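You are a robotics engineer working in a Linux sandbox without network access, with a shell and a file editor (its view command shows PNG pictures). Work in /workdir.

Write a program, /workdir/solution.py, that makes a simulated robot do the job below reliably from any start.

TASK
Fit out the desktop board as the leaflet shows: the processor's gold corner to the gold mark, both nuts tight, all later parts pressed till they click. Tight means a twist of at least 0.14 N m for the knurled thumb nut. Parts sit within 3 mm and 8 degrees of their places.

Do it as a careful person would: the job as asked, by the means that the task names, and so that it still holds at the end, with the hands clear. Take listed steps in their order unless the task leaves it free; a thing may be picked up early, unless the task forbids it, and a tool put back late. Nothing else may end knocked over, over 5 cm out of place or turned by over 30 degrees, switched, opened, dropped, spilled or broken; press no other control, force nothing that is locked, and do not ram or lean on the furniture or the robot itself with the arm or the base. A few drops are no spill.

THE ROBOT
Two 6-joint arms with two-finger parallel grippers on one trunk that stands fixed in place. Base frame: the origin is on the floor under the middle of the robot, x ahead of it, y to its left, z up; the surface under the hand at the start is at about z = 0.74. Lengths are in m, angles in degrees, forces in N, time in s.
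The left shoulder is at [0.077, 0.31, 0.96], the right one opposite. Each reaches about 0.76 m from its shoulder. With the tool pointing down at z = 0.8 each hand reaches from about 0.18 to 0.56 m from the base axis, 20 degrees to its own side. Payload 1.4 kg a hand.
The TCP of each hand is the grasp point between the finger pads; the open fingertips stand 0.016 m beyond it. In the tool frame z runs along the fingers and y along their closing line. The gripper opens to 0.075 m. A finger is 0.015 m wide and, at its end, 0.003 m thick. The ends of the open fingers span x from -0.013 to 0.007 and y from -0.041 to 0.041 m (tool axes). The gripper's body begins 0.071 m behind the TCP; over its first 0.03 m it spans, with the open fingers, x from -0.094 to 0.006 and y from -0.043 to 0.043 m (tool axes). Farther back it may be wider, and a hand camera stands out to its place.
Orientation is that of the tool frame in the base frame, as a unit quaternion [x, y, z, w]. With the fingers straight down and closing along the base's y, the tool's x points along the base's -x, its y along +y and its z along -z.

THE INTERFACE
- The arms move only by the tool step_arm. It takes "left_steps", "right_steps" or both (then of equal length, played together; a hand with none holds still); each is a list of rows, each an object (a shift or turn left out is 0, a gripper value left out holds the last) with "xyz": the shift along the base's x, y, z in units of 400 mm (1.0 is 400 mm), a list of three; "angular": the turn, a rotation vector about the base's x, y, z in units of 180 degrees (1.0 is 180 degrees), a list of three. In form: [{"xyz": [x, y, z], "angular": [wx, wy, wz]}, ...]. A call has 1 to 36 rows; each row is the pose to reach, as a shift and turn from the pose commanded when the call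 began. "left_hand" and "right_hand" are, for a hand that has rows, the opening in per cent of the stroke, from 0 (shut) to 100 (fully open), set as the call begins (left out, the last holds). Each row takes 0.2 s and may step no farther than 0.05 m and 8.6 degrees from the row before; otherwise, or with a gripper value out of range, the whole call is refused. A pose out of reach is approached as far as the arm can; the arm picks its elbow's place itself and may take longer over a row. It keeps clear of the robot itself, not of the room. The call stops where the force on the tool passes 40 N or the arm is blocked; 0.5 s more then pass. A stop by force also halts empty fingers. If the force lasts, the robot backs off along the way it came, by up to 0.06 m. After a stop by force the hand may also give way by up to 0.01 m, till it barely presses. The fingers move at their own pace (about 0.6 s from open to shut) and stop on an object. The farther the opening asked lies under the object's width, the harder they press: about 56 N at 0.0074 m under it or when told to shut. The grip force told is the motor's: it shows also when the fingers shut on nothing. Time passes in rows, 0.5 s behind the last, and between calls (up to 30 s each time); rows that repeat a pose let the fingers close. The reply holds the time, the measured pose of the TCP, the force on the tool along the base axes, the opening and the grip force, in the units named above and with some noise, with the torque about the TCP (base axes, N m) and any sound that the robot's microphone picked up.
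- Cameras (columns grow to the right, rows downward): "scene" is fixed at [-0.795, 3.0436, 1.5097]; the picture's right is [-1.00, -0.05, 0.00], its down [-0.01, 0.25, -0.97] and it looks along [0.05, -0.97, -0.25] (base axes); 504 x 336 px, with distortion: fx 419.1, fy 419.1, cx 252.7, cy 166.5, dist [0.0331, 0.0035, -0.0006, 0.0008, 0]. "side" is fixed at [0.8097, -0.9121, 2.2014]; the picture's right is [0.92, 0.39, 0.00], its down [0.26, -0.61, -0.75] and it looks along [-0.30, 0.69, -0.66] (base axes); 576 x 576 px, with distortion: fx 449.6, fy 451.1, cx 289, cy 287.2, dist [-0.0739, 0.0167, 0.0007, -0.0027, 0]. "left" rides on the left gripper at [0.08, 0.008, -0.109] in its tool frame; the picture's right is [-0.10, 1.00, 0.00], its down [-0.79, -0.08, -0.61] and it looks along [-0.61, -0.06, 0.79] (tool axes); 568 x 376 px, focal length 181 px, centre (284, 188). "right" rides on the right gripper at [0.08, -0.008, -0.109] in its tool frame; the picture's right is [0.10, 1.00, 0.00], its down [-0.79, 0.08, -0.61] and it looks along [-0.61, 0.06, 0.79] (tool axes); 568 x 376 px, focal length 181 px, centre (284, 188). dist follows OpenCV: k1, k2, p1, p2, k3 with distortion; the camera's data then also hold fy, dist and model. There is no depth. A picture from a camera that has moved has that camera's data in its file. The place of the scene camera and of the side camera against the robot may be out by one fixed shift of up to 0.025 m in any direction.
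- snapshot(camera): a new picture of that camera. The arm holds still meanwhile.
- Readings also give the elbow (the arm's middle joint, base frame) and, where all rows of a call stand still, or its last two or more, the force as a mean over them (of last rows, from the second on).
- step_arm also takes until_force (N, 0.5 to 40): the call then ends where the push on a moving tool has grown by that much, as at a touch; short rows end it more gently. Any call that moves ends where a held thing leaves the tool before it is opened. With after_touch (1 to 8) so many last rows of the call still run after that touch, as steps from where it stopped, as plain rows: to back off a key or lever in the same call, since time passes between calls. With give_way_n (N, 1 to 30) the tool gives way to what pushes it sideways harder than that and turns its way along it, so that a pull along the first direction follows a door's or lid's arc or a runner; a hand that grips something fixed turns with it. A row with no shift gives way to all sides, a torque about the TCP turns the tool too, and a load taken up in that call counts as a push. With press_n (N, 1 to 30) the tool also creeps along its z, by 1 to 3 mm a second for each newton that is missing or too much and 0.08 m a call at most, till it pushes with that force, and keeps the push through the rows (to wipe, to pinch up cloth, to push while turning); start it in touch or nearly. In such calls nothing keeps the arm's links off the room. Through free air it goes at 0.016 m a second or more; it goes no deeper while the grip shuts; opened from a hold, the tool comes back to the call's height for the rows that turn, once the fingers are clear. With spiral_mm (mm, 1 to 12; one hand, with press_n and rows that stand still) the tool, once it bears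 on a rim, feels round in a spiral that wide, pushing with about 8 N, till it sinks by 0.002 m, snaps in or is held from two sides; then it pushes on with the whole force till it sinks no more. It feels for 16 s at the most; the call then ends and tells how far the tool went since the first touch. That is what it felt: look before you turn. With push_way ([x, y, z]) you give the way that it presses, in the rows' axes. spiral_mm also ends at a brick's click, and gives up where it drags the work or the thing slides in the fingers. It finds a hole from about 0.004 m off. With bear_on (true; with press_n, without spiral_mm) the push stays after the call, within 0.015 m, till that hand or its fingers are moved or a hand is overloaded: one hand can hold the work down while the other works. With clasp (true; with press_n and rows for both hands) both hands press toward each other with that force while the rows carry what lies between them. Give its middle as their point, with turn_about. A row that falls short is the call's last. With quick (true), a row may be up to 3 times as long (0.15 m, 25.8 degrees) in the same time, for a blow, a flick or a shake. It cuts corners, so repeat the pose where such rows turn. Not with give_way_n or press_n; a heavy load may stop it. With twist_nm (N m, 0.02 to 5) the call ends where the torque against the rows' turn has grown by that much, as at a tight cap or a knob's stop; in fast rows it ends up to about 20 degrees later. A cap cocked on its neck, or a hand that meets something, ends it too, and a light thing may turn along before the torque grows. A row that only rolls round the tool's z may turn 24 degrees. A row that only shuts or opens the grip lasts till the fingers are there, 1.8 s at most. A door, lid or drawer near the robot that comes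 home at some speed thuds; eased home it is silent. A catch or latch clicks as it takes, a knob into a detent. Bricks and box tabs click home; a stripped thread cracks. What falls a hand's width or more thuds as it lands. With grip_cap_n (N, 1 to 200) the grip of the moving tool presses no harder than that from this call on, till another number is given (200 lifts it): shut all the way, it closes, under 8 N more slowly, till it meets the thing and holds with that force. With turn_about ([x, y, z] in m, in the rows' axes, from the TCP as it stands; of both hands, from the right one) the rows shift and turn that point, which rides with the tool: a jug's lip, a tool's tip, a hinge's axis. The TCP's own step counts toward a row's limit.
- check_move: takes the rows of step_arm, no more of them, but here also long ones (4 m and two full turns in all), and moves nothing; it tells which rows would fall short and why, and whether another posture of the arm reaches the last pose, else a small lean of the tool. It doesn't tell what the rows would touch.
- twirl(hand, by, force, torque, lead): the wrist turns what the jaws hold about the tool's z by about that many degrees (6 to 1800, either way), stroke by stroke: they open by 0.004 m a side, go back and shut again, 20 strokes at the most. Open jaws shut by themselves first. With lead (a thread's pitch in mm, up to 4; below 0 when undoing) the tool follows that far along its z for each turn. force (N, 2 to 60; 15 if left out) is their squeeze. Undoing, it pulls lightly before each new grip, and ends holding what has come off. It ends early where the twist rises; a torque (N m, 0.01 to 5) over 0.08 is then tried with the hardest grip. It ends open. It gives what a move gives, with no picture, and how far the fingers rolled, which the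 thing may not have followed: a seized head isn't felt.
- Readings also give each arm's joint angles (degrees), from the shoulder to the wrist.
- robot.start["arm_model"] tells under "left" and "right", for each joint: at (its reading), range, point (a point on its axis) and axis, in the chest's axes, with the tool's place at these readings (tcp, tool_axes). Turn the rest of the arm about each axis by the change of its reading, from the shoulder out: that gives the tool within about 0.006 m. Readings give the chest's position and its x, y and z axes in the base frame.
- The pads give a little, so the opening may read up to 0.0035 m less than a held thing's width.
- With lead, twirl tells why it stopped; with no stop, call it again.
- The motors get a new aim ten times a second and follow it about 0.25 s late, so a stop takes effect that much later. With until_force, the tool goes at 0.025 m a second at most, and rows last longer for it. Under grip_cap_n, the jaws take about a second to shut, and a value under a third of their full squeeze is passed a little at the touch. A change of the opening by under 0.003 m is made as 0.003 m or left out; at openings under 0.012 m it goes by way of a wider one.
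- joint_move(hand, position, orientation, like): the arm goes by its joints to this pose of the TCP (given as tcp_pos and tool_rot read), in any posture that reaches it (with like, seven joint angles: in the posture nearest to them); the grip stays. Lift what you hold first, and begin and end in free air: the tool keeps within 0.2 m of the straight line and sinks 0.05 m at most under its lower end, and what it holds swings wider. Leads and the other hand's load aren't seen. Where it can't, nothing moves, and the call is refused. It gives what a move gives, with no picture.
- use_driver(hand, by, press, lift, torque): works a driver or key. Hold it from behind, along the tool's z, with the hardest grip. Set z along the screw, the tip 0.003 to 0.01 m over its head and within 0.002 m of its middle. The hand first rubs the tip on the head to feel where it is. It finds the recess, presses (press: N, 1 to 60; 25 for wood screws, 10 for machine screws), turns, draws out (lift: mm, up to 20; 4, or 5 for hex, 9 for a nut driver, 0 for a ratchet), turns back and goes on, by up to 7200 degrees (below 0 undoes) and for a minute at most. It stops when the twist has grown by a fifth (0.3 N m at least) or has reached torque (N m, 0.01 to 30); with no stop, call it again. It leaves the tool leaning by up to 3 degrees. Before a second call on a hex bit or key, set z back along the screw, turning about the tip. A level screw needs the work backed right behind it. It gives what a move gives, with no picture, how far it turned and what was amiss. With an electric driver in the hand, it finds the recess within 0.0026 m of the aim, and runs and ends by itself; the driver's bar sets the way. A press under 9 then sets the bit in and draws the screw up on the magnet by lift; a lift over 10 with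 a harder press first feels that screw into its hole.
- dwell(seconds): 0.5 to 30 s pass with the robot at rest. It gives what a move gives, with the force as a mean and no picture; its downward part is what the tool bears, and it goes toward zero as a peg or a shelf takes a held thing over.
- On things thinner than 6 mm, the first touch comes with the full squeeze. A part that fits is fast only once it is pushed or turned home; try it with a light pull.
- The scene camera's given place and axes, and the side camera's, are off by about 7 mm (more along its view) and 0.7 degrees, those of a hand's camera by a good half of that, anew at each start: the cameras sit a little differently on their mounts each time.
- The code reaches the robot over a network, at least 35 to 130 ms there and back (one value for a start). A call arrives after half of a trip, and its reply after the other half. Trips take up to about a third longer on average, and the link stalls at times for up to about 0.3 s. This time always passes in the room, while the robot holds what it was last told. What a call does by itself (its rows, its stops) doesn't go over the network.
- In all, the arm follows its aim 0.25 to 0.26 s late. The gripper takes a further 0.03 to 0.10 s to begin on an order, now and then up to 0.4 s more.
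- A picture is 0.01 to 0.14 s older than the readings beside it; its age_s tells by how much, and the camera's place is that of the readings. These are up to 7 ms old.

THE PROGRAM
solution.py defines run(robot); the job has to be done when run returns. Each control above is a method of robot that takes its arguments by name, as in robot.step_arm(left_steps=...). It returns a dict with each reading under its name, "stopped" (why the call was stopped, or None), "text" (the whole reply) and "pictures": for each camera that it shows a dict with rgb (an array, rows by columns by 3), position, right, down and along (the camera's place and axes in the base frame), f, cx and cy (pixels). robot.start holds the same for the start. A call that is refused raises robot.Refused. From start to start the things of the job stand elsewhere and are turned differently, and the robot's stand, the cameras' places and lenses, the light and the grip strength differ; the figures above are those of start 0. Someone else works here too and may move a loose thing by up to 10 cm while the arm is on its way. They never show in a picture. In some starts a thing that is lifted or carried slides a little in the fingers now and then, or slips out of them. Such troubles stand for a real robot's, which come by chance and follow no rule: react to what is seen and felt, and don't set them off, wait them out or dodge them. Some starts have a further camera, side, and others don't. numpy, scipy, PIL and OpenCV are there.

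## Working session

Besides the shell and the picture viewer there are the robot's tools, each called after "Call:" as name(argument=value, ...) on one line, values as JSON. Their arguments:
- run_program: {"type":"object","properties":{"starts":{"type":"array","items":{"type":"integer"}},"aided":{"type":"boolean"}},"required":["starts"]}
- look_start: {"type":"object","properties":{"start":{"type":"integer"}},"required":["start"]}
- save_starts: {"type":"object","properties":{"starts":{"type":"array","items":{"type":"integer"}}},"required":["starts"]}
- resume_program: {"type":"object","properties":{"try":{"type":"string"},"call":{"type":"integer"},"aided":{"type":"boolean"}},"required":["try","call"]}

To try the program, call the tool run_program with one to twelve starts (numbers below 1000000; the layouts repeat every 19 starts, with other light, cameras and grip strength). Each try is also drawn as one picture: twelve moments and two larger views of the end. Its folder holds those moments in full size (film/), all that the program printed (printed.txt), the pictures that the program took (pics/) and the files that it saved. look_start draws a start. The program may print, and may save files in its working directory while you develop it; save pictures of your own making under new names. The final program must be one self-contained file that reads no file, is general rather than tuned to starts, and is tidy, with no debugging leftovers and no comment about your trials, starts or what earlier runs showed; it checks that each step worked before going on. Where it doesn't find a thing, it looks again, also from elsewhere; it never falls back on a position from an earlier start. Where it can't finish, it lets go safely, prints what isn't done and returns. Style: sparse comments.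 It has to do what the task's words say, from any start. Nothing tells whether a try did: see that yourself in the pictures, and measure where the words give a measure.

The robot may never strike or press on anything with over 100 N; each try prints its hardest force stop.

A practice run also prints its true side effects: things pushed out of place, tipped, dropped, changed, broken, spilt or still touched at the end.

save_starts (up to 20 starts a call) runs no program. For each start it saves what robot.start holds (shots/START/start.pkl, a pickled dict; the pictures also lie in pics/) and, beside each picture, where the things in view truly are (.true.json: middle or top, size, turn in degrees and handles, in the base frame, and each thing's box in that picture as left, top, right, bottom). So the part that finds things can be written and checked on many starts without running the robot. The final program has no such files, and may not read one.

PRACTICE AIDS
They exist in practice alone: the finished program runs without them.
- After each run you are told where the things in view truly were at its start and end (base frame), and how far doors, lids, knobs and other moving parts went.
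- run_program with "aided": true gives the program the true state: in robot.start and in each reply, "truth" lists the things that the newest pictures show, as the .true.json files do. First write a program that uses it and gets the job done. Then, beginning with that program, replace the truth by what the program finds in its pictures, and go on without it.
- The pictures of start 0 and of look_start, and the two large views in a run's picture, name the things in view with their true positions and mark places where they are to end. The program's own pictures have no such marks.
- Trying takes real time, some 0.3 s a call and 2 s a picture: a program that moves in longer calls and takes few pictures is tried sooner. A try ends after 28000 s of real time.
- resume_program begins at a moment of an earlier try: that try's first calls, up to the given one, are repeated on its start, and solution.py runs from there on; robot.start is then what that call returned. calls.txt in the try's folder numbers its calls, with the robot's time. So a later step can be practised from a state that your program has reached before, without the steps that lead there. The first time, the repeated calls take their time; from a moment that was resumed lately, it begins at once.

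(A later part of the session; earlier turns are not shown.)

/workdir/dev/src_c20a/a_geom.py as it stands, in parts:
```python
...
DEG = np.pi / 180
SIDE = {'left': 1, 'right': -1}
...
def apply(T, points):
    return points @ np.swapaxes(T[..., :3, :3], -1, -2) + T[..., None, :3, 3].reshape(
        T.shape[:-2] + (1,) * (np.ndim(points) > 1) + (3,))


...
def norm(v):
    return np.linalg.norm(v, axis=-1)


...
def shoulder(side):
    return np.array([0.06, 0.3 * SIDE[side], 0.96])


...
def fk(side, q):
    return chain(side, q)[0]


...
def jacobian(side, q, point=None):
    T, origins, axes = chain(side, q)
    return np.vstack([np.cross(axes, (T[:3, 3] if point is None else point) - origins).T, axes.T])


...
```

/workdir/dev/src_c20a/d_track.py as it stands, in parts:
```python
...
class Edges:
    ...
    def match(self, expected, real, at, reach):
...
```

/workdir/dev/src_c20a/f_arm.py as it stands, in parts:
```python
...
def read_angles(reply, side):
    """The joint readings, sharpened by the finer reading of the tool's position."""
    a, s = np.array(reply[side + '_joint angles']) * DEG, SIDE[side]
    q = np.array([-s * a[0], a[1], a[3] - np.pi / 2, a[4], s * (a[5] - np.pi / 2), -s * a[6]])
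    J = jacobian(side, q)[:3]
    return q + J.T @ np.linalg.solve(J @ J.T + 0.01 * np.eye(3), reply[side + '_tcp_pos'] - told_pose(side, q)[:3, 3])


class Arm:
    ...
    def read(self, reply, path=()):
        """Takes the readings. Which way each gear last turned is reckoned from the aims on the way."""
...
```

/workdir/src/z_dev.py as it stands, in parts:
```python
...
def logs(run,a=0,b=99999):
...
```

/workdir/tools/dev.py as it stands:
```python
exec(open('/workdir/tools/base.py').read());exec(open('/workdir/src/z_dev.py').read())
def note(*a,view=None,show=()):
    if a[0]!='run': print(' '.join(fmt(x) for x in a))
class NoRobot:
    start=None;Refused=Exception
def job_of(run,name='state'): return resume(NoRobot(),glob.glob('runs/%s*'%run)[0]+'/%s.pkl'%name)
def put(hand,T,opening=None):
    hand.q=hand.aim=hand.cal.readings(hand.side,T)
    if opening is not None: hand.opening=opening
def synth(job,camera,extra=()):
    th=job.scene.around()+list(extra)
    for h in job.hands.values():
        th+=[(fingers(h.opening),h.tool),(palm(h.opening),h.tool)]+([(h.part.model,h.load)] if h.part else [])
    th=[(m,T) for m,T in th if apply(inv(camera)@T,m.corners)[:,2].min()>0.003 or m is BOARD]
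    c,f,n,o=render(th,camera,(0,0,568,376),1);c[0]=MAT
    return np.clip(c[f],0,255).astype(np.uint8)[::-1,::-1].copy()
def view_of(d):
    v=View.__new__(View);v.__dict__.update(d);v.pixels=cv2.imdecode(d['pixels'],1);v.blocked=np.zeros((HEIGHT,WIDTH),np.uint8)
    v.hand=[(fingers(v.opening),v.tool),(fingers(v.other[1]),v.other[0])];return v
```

View /workdir/v/a.png

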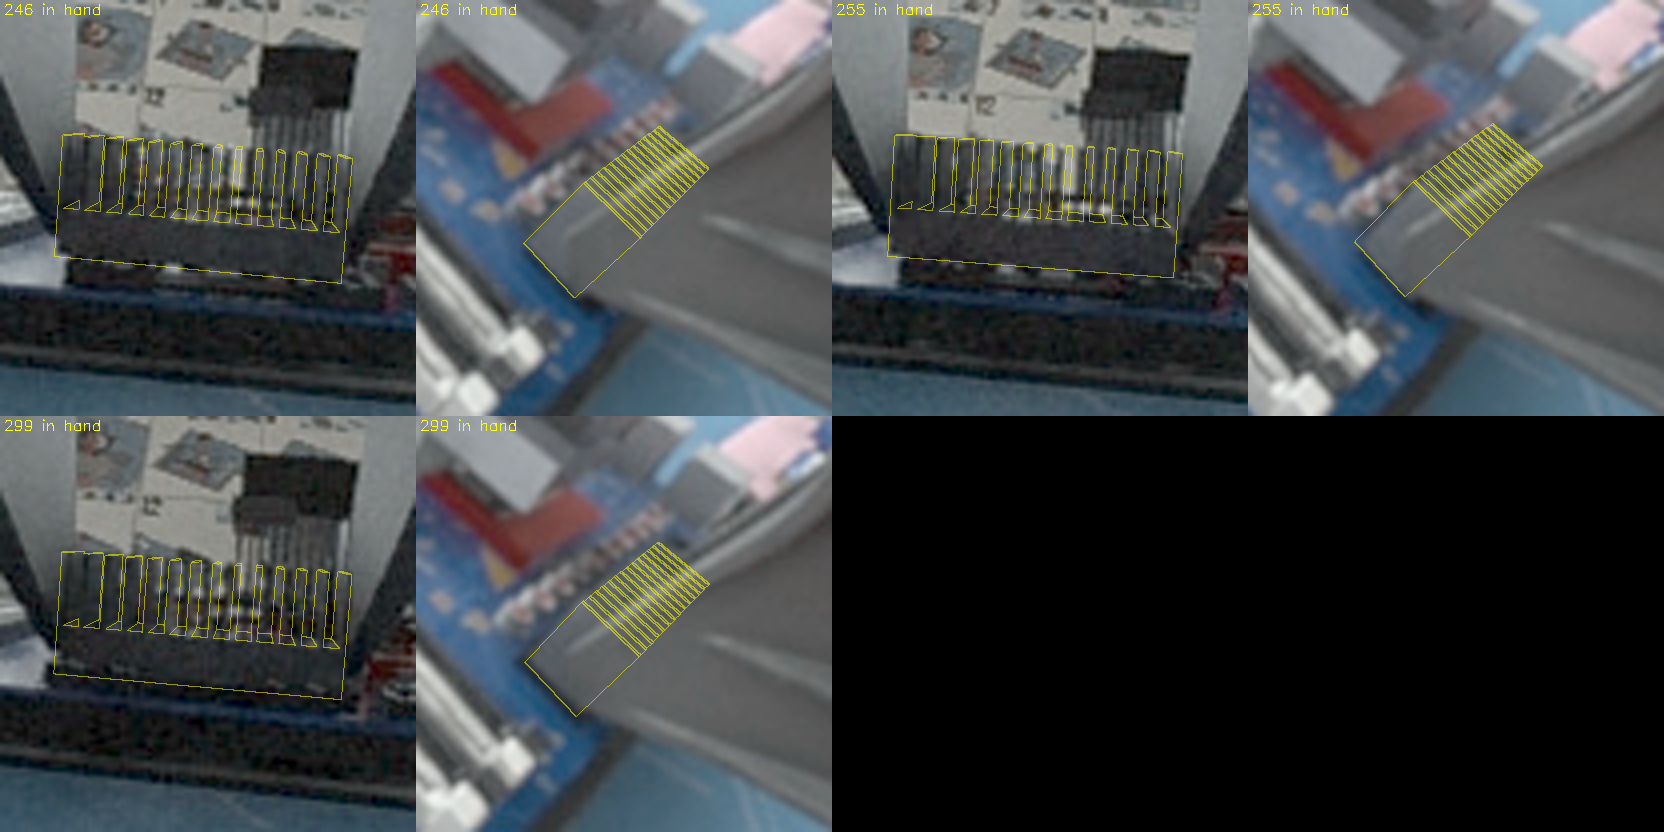

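```bash
cd /workdir && cat > t126.py <<'E'
exec(open('/workdir/tools/dev.py').read())
for pre in sys.argv[1:]:
    rows=[]
    for run in sorted(glob.glob('runs/%s*'%pre)):
        name=run.split('/')[1]
        try: S,L,R=logs(name)
        except Exception as e: continue
        L={n:(nm,kw,r) for n,nm,kw,r in L};N=[l.split(' ',2) for l in open(run+'/notes.txt') if re.match(r'\d+ \d+s ',l)]
        for n,_,t in N:
            if not t.startswith('peck'): continue
            n=int(n);k=max(m for m in range(n-4,n+1) if m in L and L[m][0]=='step_arm');a=k-(1 if pre>='047' else 2)
            if L[a][0]!='step_arm' or L[k][2]['stopped']: continue
            side=max(SIDE,key=lambda s:L[k][2][s+'_finger_force'])
            b=max(m for m in range(a-4,a) if m in L and L[m][0]=='step_arm')
            q,q0,q1=[read_angles(L[m][2],side) for m in (b,a,k)]
            T=fk(side,q0);p=apply(T,np.array([0,0,.022]));J=jacobian(side,q0,p)
            d=J[:3]@(q1-q0);d0=J[:3]@(q0-q);rad=(p-shoulder(side))*(1,1,0);rad/=norm(rad)
            rows.append([*(q1-q0)/DEG,*J[2],d@rad*1e3,d@np.cross(Z,rad)*1e3,d[2]*1e3,L[k][2][side+'_ft_force'][2],d0@rad*1e3,d0[2]*1e3,*(q0-q)/DEG])
    A=np.array(rows);print(pre,len(A),'radial,tang,z,Fz, sink rad, sink z mean',A[:,12:18].mean(0),'sd',A[:,12:18].std(0))
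    for j in (2,3,4):
        for lo,hi in ((.02,.07),(.07,.13),(.13,.5)):
            m=(abs(A[:,6+j])>lo)&(abs(A[:,6+j])<=hi)
            if m.sum()>4: x=-A[m,j]*np.sign(A[m,6+j]);print('  joint',j+1,'lever',lo,hi,m.sum(),'toward push: pct',np.percentile(x,(5,25,50,75,95)),'radial',np.percentile(A[m,12],(5,50,95)).round(1), 'in sink',np.percentile(-A[m,18+j]*np.sign(A[m,6+j]),(5,50,95)))
E
python3 t126.py 041 042 047
```

```text
Traceback (most recent call last):
  File "/workdir/t126.py", line 14, in <module>
    b=max(m for m in range(a-4,a) if m in L and L[m][0]=='step_arm')
ValueError: max() iterable argument is empty
```

```bash
cd /workdir && ls && wc -l src/*.py && free -m && nproc
```

```text
__pycache__
b.sh
boards.pkl
caldata.pkl
data
dev
e1.py
e2.py
e3.py
e4.py
e5.py
final.py
kin8.pkl
look.py
mk.sh
n.sh
pics
poses8.pkl
pv.py
runs
sfm.py
sfm8.pkl
shots
show.py
solution.py
src
start0
t100.py
t101.py
t102.py
t103.py
t104.py
t105.py
t106.py
t107.py
t108.py
t109.py
t110.py
t111.py
t112.py
t113.py
t114.py
t115.py
t116.py
t117.py
t118.py
t119.py
t120.py
t121.py
t122.py
t123.py
t124.py
t125.py
t126.py
t46.py
t50.py
t51.py
t52.py
t53.py
t54.py
t55.py
t56.py
t57.py
t58.py
t59.py
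t60.py
t61.py
t62.py
t65.py
t66.py
t67.py
t68.py
t69.py
t70.py
t71.py
t72.py
t73.py
t74.py
t75.py
t76.py
t77.py
t78.py
t79.py
t80.py
t81.py
t82.py
t83.py
t84.py
t85.py
t86.py
t87.py
t88.py
t89.py
t90.py
t91.py
t92.py
t93.py
t94.py
t95.py
t96.py
t97.py
t98.py
t99.py
tab.py
tools
v
vw.py
x10.py
x11.py
x12.py
x13.py
x14.py
x15.py
x16.py
x5.py
x6.py
x7.py
x8.py
x9.py
xlib.py
   161 src/a_geom.py
   131 src/b_render.py
   192 src/c_models.py
   162 src/d_track.py
   158 src/e_calib.py
   105 src/f_arm.py
    96 src/g_terrain.py
   210 src/h_find.py
   115 src/h_seek.py
   101 src/i_kinds.py
   185 src/j_scene.py
   116 src/k_grasp.py
   226 src/l_plan.py
   259 src/m_hand.py
   319 src/n_look.py
   268 src/o_pick.py
   220 src/p_seat.py
   137 src/q_job.py
   126 src/z_dev.py
  3287 total
               total        used        free      shared  buff/cache   available
Mem:            3984         371        3176          13         694        3613
Swap:              0           0           0
2
```

```bash
cd /workdir && cat src/p_seat.py src/q_job.py
```

```text
# ---------------------------------------------------------------- seating

SEARCH = MM * np.array([(0, 0, 0)] * 2 + [(r * np.cos(a), r * np.sin(a), 0) for r, a in zip(
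    0.6 * np.sqrt(np.arange(2, 24)), np.arange(22) * 137.5 * DEG)])
TIP = np.array([-0.75, 0, 15.5]) * MM
NUT_OPENING, PITCH, STROKE_STEP, LOOSE_TURNS, MOST_TURNS = 0.032, 0.0008, 6.9 * DEG, 5.9, 12


class Fitter(Handler):
    """Sets parts into their seats, presses them home and turns the nuts."""

    def line_up(self, hand, entry, terrain, board):
        """Brings the part just over its entry, so that the shoulder alone will lower it in. Tells the board's pose if it could."""
        def miss():
            point = apply(board, entry[:3, 3])
            swing, gap = jacobian(hand.side, hand.q, point)[:3, 1], hand.load[:3, 3] - point
            turn = difference(hand.load, board @ entry)[3:]
            askew = max(abs(turn[2]) * hand.part.kind.foot - 0.0006, 0) + 0.012 * max(norm(turn[:2]) - 2 * DEG, 0)
            note('line up', (gap - swing * gap[2] / swing[2])[:2], gap[2], askew)
            return norm(gap - swing * gap[2] / swing[2]) + max(-gap[2], 0) + max(gap[2] - 0.008, 0) + askew

        for tries in range(10):
            goal = board @ entry @ inv(hand.grasp.G[0])
            if self.cal.reach(hand.side, goal)[1] < -DEG:
                return None
            q = self.cal.readings(hand.side, goal)
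            q[1] += 0.004 / jacobian(hand.side, q, apply(board, entry[:3, 3]))[2, 1]
            hand.run_in(self.cal.tool(hand.side, q), terrain)
            if miss() < 0.0011 + 0.0001 * tries:
                board = self.sight_seat(hand)[0]
                if miss() < 0.0007 + 0.0001 * tries:
                    break
        return board if miss() < 0.005 else None

    def seating(self, hand, seats, terrain):
        """The cost of bringing the held part home in its present grasp, if need be but for a last press, and the best seat."""
        for short in (0, 0.002):
            cost, twin = rate_seats(self.cal, hand.side, hand.grasp, shifted(seats, short * Z), terrain)
            if np.isfinite(cost[0]):
                break
        return cost + 1500 * short, twin[0]

    def present(self, hand, entry, terrain):
        """Holds the part over its entry, where both cameras make it out. Tells the board's pose."""
        self.go(hand, shifted(self.scene.board @ entry, 0.02 * Z) @ inv(hand.grasp.G[0]), terrain)
        places, scores = [], []
        for tries in range(4):
            if tries < 3:
                self.watch(hand, shifted(hand.tool, -0.018 * Z), terrain, places)
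            else:
                hand.other.travel(places[np.argmax(scores)], terrain)
            board, fit = self.sight_seat(hand, True)
            places.append(hand.other.tool)
            scores.append(fit.look + fit.share / 2)
            if not self.watching or scores[-1] > 0.72 - 0.05 * tries or tries == 2 and np.argmax(scores) == 2:
                break
        if scores[-1] < 0.5:
            raise Stuck('the %s cannot be made out in the fingers' % hand.part.kind.name)
        return board

    def gone_in(self, hand, seat, depth, terrain, felt=None):
        """Looks whether the held part is inside its seat, or over it with the fingers resting on something: 1 if so, a half if it may be."""
        kind, seen = hand.part.kind, self.sight_seat(hand)[0]
        miss, shift = difference(hand.load, seen @ seat), self.scene.board @ inv(seen)
        height, aside = miss[2] if felt is None else (felt + 2 * miss[2]) / 3, norm(miss[:2])
        room = terrain.clearance(shift @ hand.tool, opened(FINGER_BALLS, hand.opening))
        note('peck' if felt is not None else 'no click', felt, miss, room, err(hand.part, shift @ hand.load))
        if room < 0.0012 and aside < 0.0012 and height < depth + (0.004 if kind.broad else -0.001):
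            return 1
        if felt is None:
            hand.part.presses += 1
            return int(height < depth + min(0.0006 * hand.part.presses - 0.0026, 0.0005) and aside < 0.0025)
        if height < max((depth + kind.stop) / 2 + 0.0005, 0.0036 * kind.clicks) and aside < 0.0025 + kind.clicks * (0.0017 + 0.003 * kind.broad):
            return 1
        return 0.5 * (height < depth and aside < 0.0015)

    def seat(self, hand, seat, terrain, offsets):
        """Tries to set the held part into a seat, which is given in the board's frame. Tells whether it went in and was let go."""
        part, kind = hand.part, hand.part.kind
        level = seat[2, 3] < part.seat[2, 3] + 1e-6
        depth = kind.entry if level else JUST_INSIDE
        entry, stop, first = shifted(seat, depth * Z), shifted(seat, kind.stop * Z), hand.grasp.G[0].copy()
        board = self.present(hand, entry, terrain)
        for offset in offsets:
            distance, angle = kind.apart(hand.grasp.G[0], first)
            if angle > 10 * DEG or (distance > 0.003 or angle > 4 * DEG) and np.isinf(self.seating(hand, (board @ seat)[None], terrain)[0]):
                break
            board = self.line_up(hand, shifted(entry, offset), terrain, board)
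            if board is None:
                break
            point, clicks = apply(board, seat[:3, 3]), hand.clicks
            touch = hand.sink(hand.load[2, 3] - point[2] - depth + 0.001, point)
            home = self.cal.readings(hand.side, shifted(self.cal.tool(hand.side, touch), (kind.stop + 0.001 - depth) * Z))
            hand.push(point, (3, touch), (7.5, home))
            inside = hand.clicks > clicks or self.gone_in(hand, seat, depth, terrain, hand.load[2, 3] - point[2] + 0.0026)
            if inside and kind.clicks and level:
                hand.press((15, 22, 29), point, home, clicks)
            hand.relax(point)
            if inside == 1 and kind.clicks and level and hand.clicks == clicks:
                inside = self.gone_in(hand, seat, depth, terrain)
            if inside == 1 or hand.clicks > clicks:
                self.release(hand, self.scene.board @ (stop if level else part.seat), terrain, 'seated')
                part.fast, part.turns = hand.clicks > clicks, 0
                return True
            hand.glide(shifted(hand.tool, (point[2] + depth + 0.01 - hand.load[2, 3]) * Z))
        hand.glide(shifted(hand.tool, 0.02 * Z))
        return False

    def sits(self, part, view):
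        """Looks whether a part that was let go sits in its seat, or so that a press can bring it home."""
        scene, kind, views = self.scene, part.kind, [view]
        high, askew = (kind.entry, 8 * DEG) if kind.clicks else (min(kind.entry / 2, 0.003), 3.5 * DEG)
        while True:
            view, hand = views[-1], self.hands[views[-1].side]
            self.board_in(hand, view)
            board = hand.board
            shift = board @ inv(scene.board)
            T, around = shift @ part.T, [(model, shift @ T) for model, T in scene.around([part])]
            doubts, both = [lying_doubt(part, T, *doubt) for doubt in ((0.7, 1.5, 2, 2), (4, 3, 8, 8))], [view] + self.side_views(hand, board)
            fit = seek(kind, T, *doubts, both, lambda v: v.hand + around)
            miss = fit.T[:3, 3] - T[:3, 3]
            for view in both: note('sits', '%.2f/%.2f/%.1f' % (fit.look, fit.share, fit.seen) + '!' * fit.surprise, difference(fit.T, T), err(part, inv(shift) @ fit.T), view=view, show=[(part.model, fit.T)])
            if fit.sure and norm(miss[:2]) < (0.005 if kind.broad and kind.clicks else 0.002) and miss[2] < high and kind.apart(fit.T, T)[1] < askew:
                return True
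            more = self.close_up(part, views) if len(views) < 3 else []
            if not more:
                break
            views += more
        part.T, part.state = inv(shift) @ fit.T if fit.sure else part.T, 'astray'
        return False

    def press_home(self, part):
        """Presses on a part with the shut fingers till it clicks. Tells the hand that did."""
        terrain, found = self.scene.terrain(), []
        top = part.T[:3, 3].copy()
        top[2] = terrain.height(top, 2)
        yaw, tilt, roll = [g.ravel() * DEG for g in np.meshgrid(np.arange(-30, 31, 15), np.arange(-20, 56, 5), np.arange(-90, 91, 30))]
        for hand in self.hands.values():
            R = pointing(np.arctan2(*(top - shoulder(hand.side))[1::-1]) + yaw, tilt, roll)
            T = pose(R, top - R @ TIP + np.outer(abs(R[:, 2, :2]) @ (0.00625, 0.0027), Z))
            room = np.minimum(*[self.cal.reach(hand.side, shifted(T, rise * Z))[1] for rise in (0, 0.02)])
            free = terrain.clearance(shifted(T, 0.005 * Z), hand_balls(0)[12:])
            cost = np.where((room > DEG) & (free > 0.003), 2 * lack(room, 12 * DEG) + 2 * lack(free, 0.008), np.inf)
            cost += abs(tilt) + 0.3 * abs(roll) + abs(yaw * tilt) + 2 * norm(top - shoulder(hand.side))
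            found.append((cost.min(), hand, T[cost.argmin()]))
        cost, hand, T = min(found, key=lambda f: f[0])
        if not np.isfinite(cost):
            raise Stuck('the %s is out of reach for a press' % part.kind.name)
        self.go(hand, shifted(T, 0.02 * Z), terrain, 0)
        self.look(hand)
        T, clicks = hand.board @ inv(self.scene.board) @ T, hand.clicks
        for tries in range(4):
            hand.run_in(shifted(T, 0.004 * Z), terrain)
            if norm(hand.tool[:2, 3] - T[:2, 3]) < 0.0015:
                break
        point = apply(T, TIP)
        home = hand.sink(hand.tool[2, 3] - T[2, 3], point)
        hand.push(point, (5, home))
        hand.press((15, 23, 30, 36, 41), point, home, clicks)
        hand.relax(point)
        hand.glide(shifted(hand.tool, 0.02 * Z))
        part.fast = hand.clicks > clicks
        note('pressed', hand.side, T, part.fast)
        return hand

    def strokes(self, part, home):
        """The hand that can turn a nut the farthest at one go, and its poses in the nut's frame from first to last."""
        terrain, found = self.scene.terrain([part]), []
        for hand, depth, tilt in itertools.product(self.hands.values(), (0.012, 0.009, 0.006), np.arange(-20, 51, 5) * DEG):
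            radial = np.arctan2(*(home[:3, 3] - shoulder(hand.side))[1::-1])
            R = pointing(radial + np.arange(22, -23, -1) * STROKE_STEP, tilt)
            T = pose(R, home[:3, 3] + (part.model.high[2] - depth) * Z - R @ ANCHOR)
            room = np.minimum(*[self.cal.reach(hand.side, shifted(T, rise * Z))[1] for rise in (0, 0.03)])
            free = terrain.clearance(T, hand_balls(NUT_OPENING))
            ease = np.minimum(room / (20 * DEG), free / 0.008)
            for count in (7, 11, 15, 19):
                least = np.lib.stride_tricks.sliding_window_view(ease, count).min(1)
                if least.max() > 0.2:
                    worth = np.log(count) - 2 * lack(least.max(), 1) + 60 * depth - 0.4 * abs(tilt)
                    found.append((worth, hand, inv(home) @ T[least.argmax():][:count]))
        if not found:
            raise Stuck('the nut is out of reach')
        return max(found, key=lambda f: f[0])[1:]

    def screw(self, part, most):
        """Turns a nut stroke by stroke, till it has made so many turns or is tight."""
        home = self.scene.board @ part.seat
        hand, stroke = self.strokes(part, home)
        terrain, stops = self.scene.terrain(), 0
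        height = lambda: max(part.kind.stop - PITCH * part.turns, 0)
        note('strokes', hand.side, len(stroke), home @ stroke[0])
        self.go(hand, shifted(home @ stroke[0], (height() + 0.03) * Z), terrain, NUT_OPENING)
        self.look(hand)
        place = pose(home[:3, :3], apply(hand.board, part.seat[:3, 3]))
        hand.run_in(shifted(place @ stroke[0], height() * Z), terrain, -Z, 0.02)
        while True:
            path = [self.cal.readings(hand.side, T) for T in shifted(place @ stroke, height() * Z)]
            gap = hand.tool[:3, 3] - self.cal.tool(hand.side, path[0])[:3, 3]
            if not hand.shut() or hand.opening < 0.012:
                part.state = 'astray'
                break
            start = hand.tool
            aims = [aim + hand.bearing(3, place[:3, 3], q) - hand.aim_for(q) for aim, q in zip(hand.ahead(path), path[1:])]
            reply = hand.drive(aims, twist_nm=0.2 + 0.08 * stops)
            turned = -difference(hand.tool, start)[5]
            part.turns += turned / (2 * np.pi)
            note('stroke', gap, hand.opening, turned / DEG, reply[hand.side + '_ft_torque'][2] * 100, part.turns)
            stops = stops + 1 if 'torque' in (reply['stopped'] or '') else 0
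            part.fast = stops >= (2 if part.turns > LOOSE_TURNS - 0.3 else 4)
            if part.fast or part.turns > most:
                break
            back = path[:max(int(turned / STROKE_STEP), 1)][::-1]
            hand.drive([hand.aim_for(hand.q)] * 3 + hand.ahead([hand.q] + back), opening=NUT_OPENING)
        hand.drive([hand.aim_for(hand.q)] * 3, opening=NUT_OPENING)
        hand.glide(shifted(hand.tool, 0.035 * Z))
        part.T = shifted(home, height() * Z)
        if part.turns > MOST_TURNS:
            part.state = 'astray'


# ---------------------------------------------------------------- the job

class Job(Fitter):
    def fetch(self, part):
        """Picks a part up. Tells the hand that holds it."""
        for hand in self.hands.values():
            if hand.part is part:
                return hand
        if any(hand.part for hand in self.hands.values()):
            raise Stuck('a hand is not free')
        for _ in range(7):
            self.locate(part)
            hand = self.pick(part, self.planner(part))
            if hand:
                return hand
        part.decoys.append(part.middle)
        part.lose(part.middle)
        raise Stuck('the %s could not be picked up' % part.kind.name)

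    def arrange(self, part):
        """Fetches the part and passes it on till a hand can seat it. Tells that hand, the seat that it can reach, and the terrain."""
        hand, misses = self.fetch(part), 0
        planner = self.planner(part)
        for _ in range(7):
            self.in_hand(hand, [hand.look()], self.scene.around())
            cost, twin = self.seating(hand, planner.seats, planner.terrain)
            step = planner.best({hand.side: (hand.grasp, np.zeros(1), cost)})
            note('next', cost, step.cost, step.taker is not None, step.rest is not None)
            if step.side is None or misses > 2:
                break
            if step.rest is not None:
                self.set_down(hand, step.rest, planner.terrain)
                part.layings += 1
                hand = self.fetch(part)
                planner = self.planner(part)
            elif step.taker is None:
                return hand, part.seat @ part.kind.seatings[twin], planner.terrain
            elif self.hand_over(hand, step, planner.terrain):
                hand = hand.other
            else:
                planner.grasps.shun(step.taker.G[0])
                planner, misses = self.planner(part), misses + 1
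        raise Stuck('there is no way to get the %s to its place' % part.kind.name)

    def insert(self, part):
        """Brings a part into its seat and lets go of it."""
        part.layings = 0
        for offsets in np.split(SEARCH, 3):
            hand, seat, terrain = self.arrange(part)
            if self.seat(hand, seat, terrain, offsets):
                if not part.fast and self.sits(part, hand.look()):
                    part.fast = not part.kind.clicks and not part.kind.stop
                return
        self.grasps(part.kind).shun(hand.grasp.G[0])
        raise Stuck('the %s does not go into its place' % part.kind.name)

    def waits(self, part):
        """Whether a nut is run down and has to wait for the other one, so that the cooler stays level."""
        fellows = [p for p in self.scene.parts if p.kind is part.kind and p.state != 'seated']
        return part.state == 'seated' and part.turns > LOOSE_TURNS and bool(fellows)

    def fasten(self, part):
        if part.kind.stop:
            alone = any(p.kind is part.kind and p.state != 'seated' for p in self.scene.parts)
            return self.screw(part, LOOSE_TURNS if alone else MOST_TURNS)
        for _ in range(2):
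            hand = self.press_home(part)
            if part.fast or not self.sits(part, hand.look()):
                return
        part.state = 'astray'

    def free_hands(self):
        for hand in list(self.hands.values()) * 2:
            try:
                if hand.part is not None:
                    self.lay_down(hand)
            except Slipped:
                self.mislay(hand)
            except Exception as trouble:
                note('STUCK', trouble if isinstance(trouble, Stuck) else traceback.format_exc()[-700:])
                print('The %s hand cannot let go: %s' % (hand.side, trouble))

    def mislay(self, hand):
        """Gives up a part that has left the fingers."""
        part, place = hand.part, apply(hand.load, hand.part.model.middle)
        note('SLIP', part.kind.name, hand.load)
        hand.part = None
        part.lose(np.r_[place[:2], TABLE_Z + 0.01])
        hand.glide(shifted(hand.tool, 0.02 * Z))

    def fit_part(self, part):
        """Some tries to bring a part into its seat and make it fast."""
        for _ in range(3):
            if part.fast or self.waits(part):
                return
            try:
                if part.state != 'seated':
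                    self.insert(part)
                if part.state == 'seated' and not part.fast:
                    self.fasten(part)
            except Slipped as slip:
                self.mislay(slip.hand)
            except Exception as trouble:
                note('STUCK', trouble if isinstance(trouble, Stuck) else traceback.format_exc()[-700:])
                print('Trouble with the %s: %s' % (part.kind.name, trouble))
                self.free_hands()

    def work(self):
        self.survey()
        for step in self.steps:
            parts = [part for part in self.scene.parts if part.kind in step]
            for part in parts * 3:
                self.fit_part(part)
            if not all(part.fast for part in parts):
                raise Stuck('a step of the leaflet could not be finished')

    def withdraw(self):
        """Lets go of everything and takes the hands out of the way."""
        for hand in self.hands.values():
            try:
                self.free_hands()
                hand.park(self.scene.terrain() if self.scene else Terrain([], 0.83))
            except Exception as trouble:
                print('The %s hand stays where it is: %s' % (hand.side, trouble))


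def run(robot):
    job = Job(robot)
    try:
        job.work()
    except Exception as trouble:
        print('Stopped:', trouble)
    job.withdraw()
    undone = [part.kind.name for part in job.scene.parts if not part.fast] if job.scene else ['everything']
    print('Not done: ' + ', '.join(undone) if undone else 'The board is fitted out.')
```

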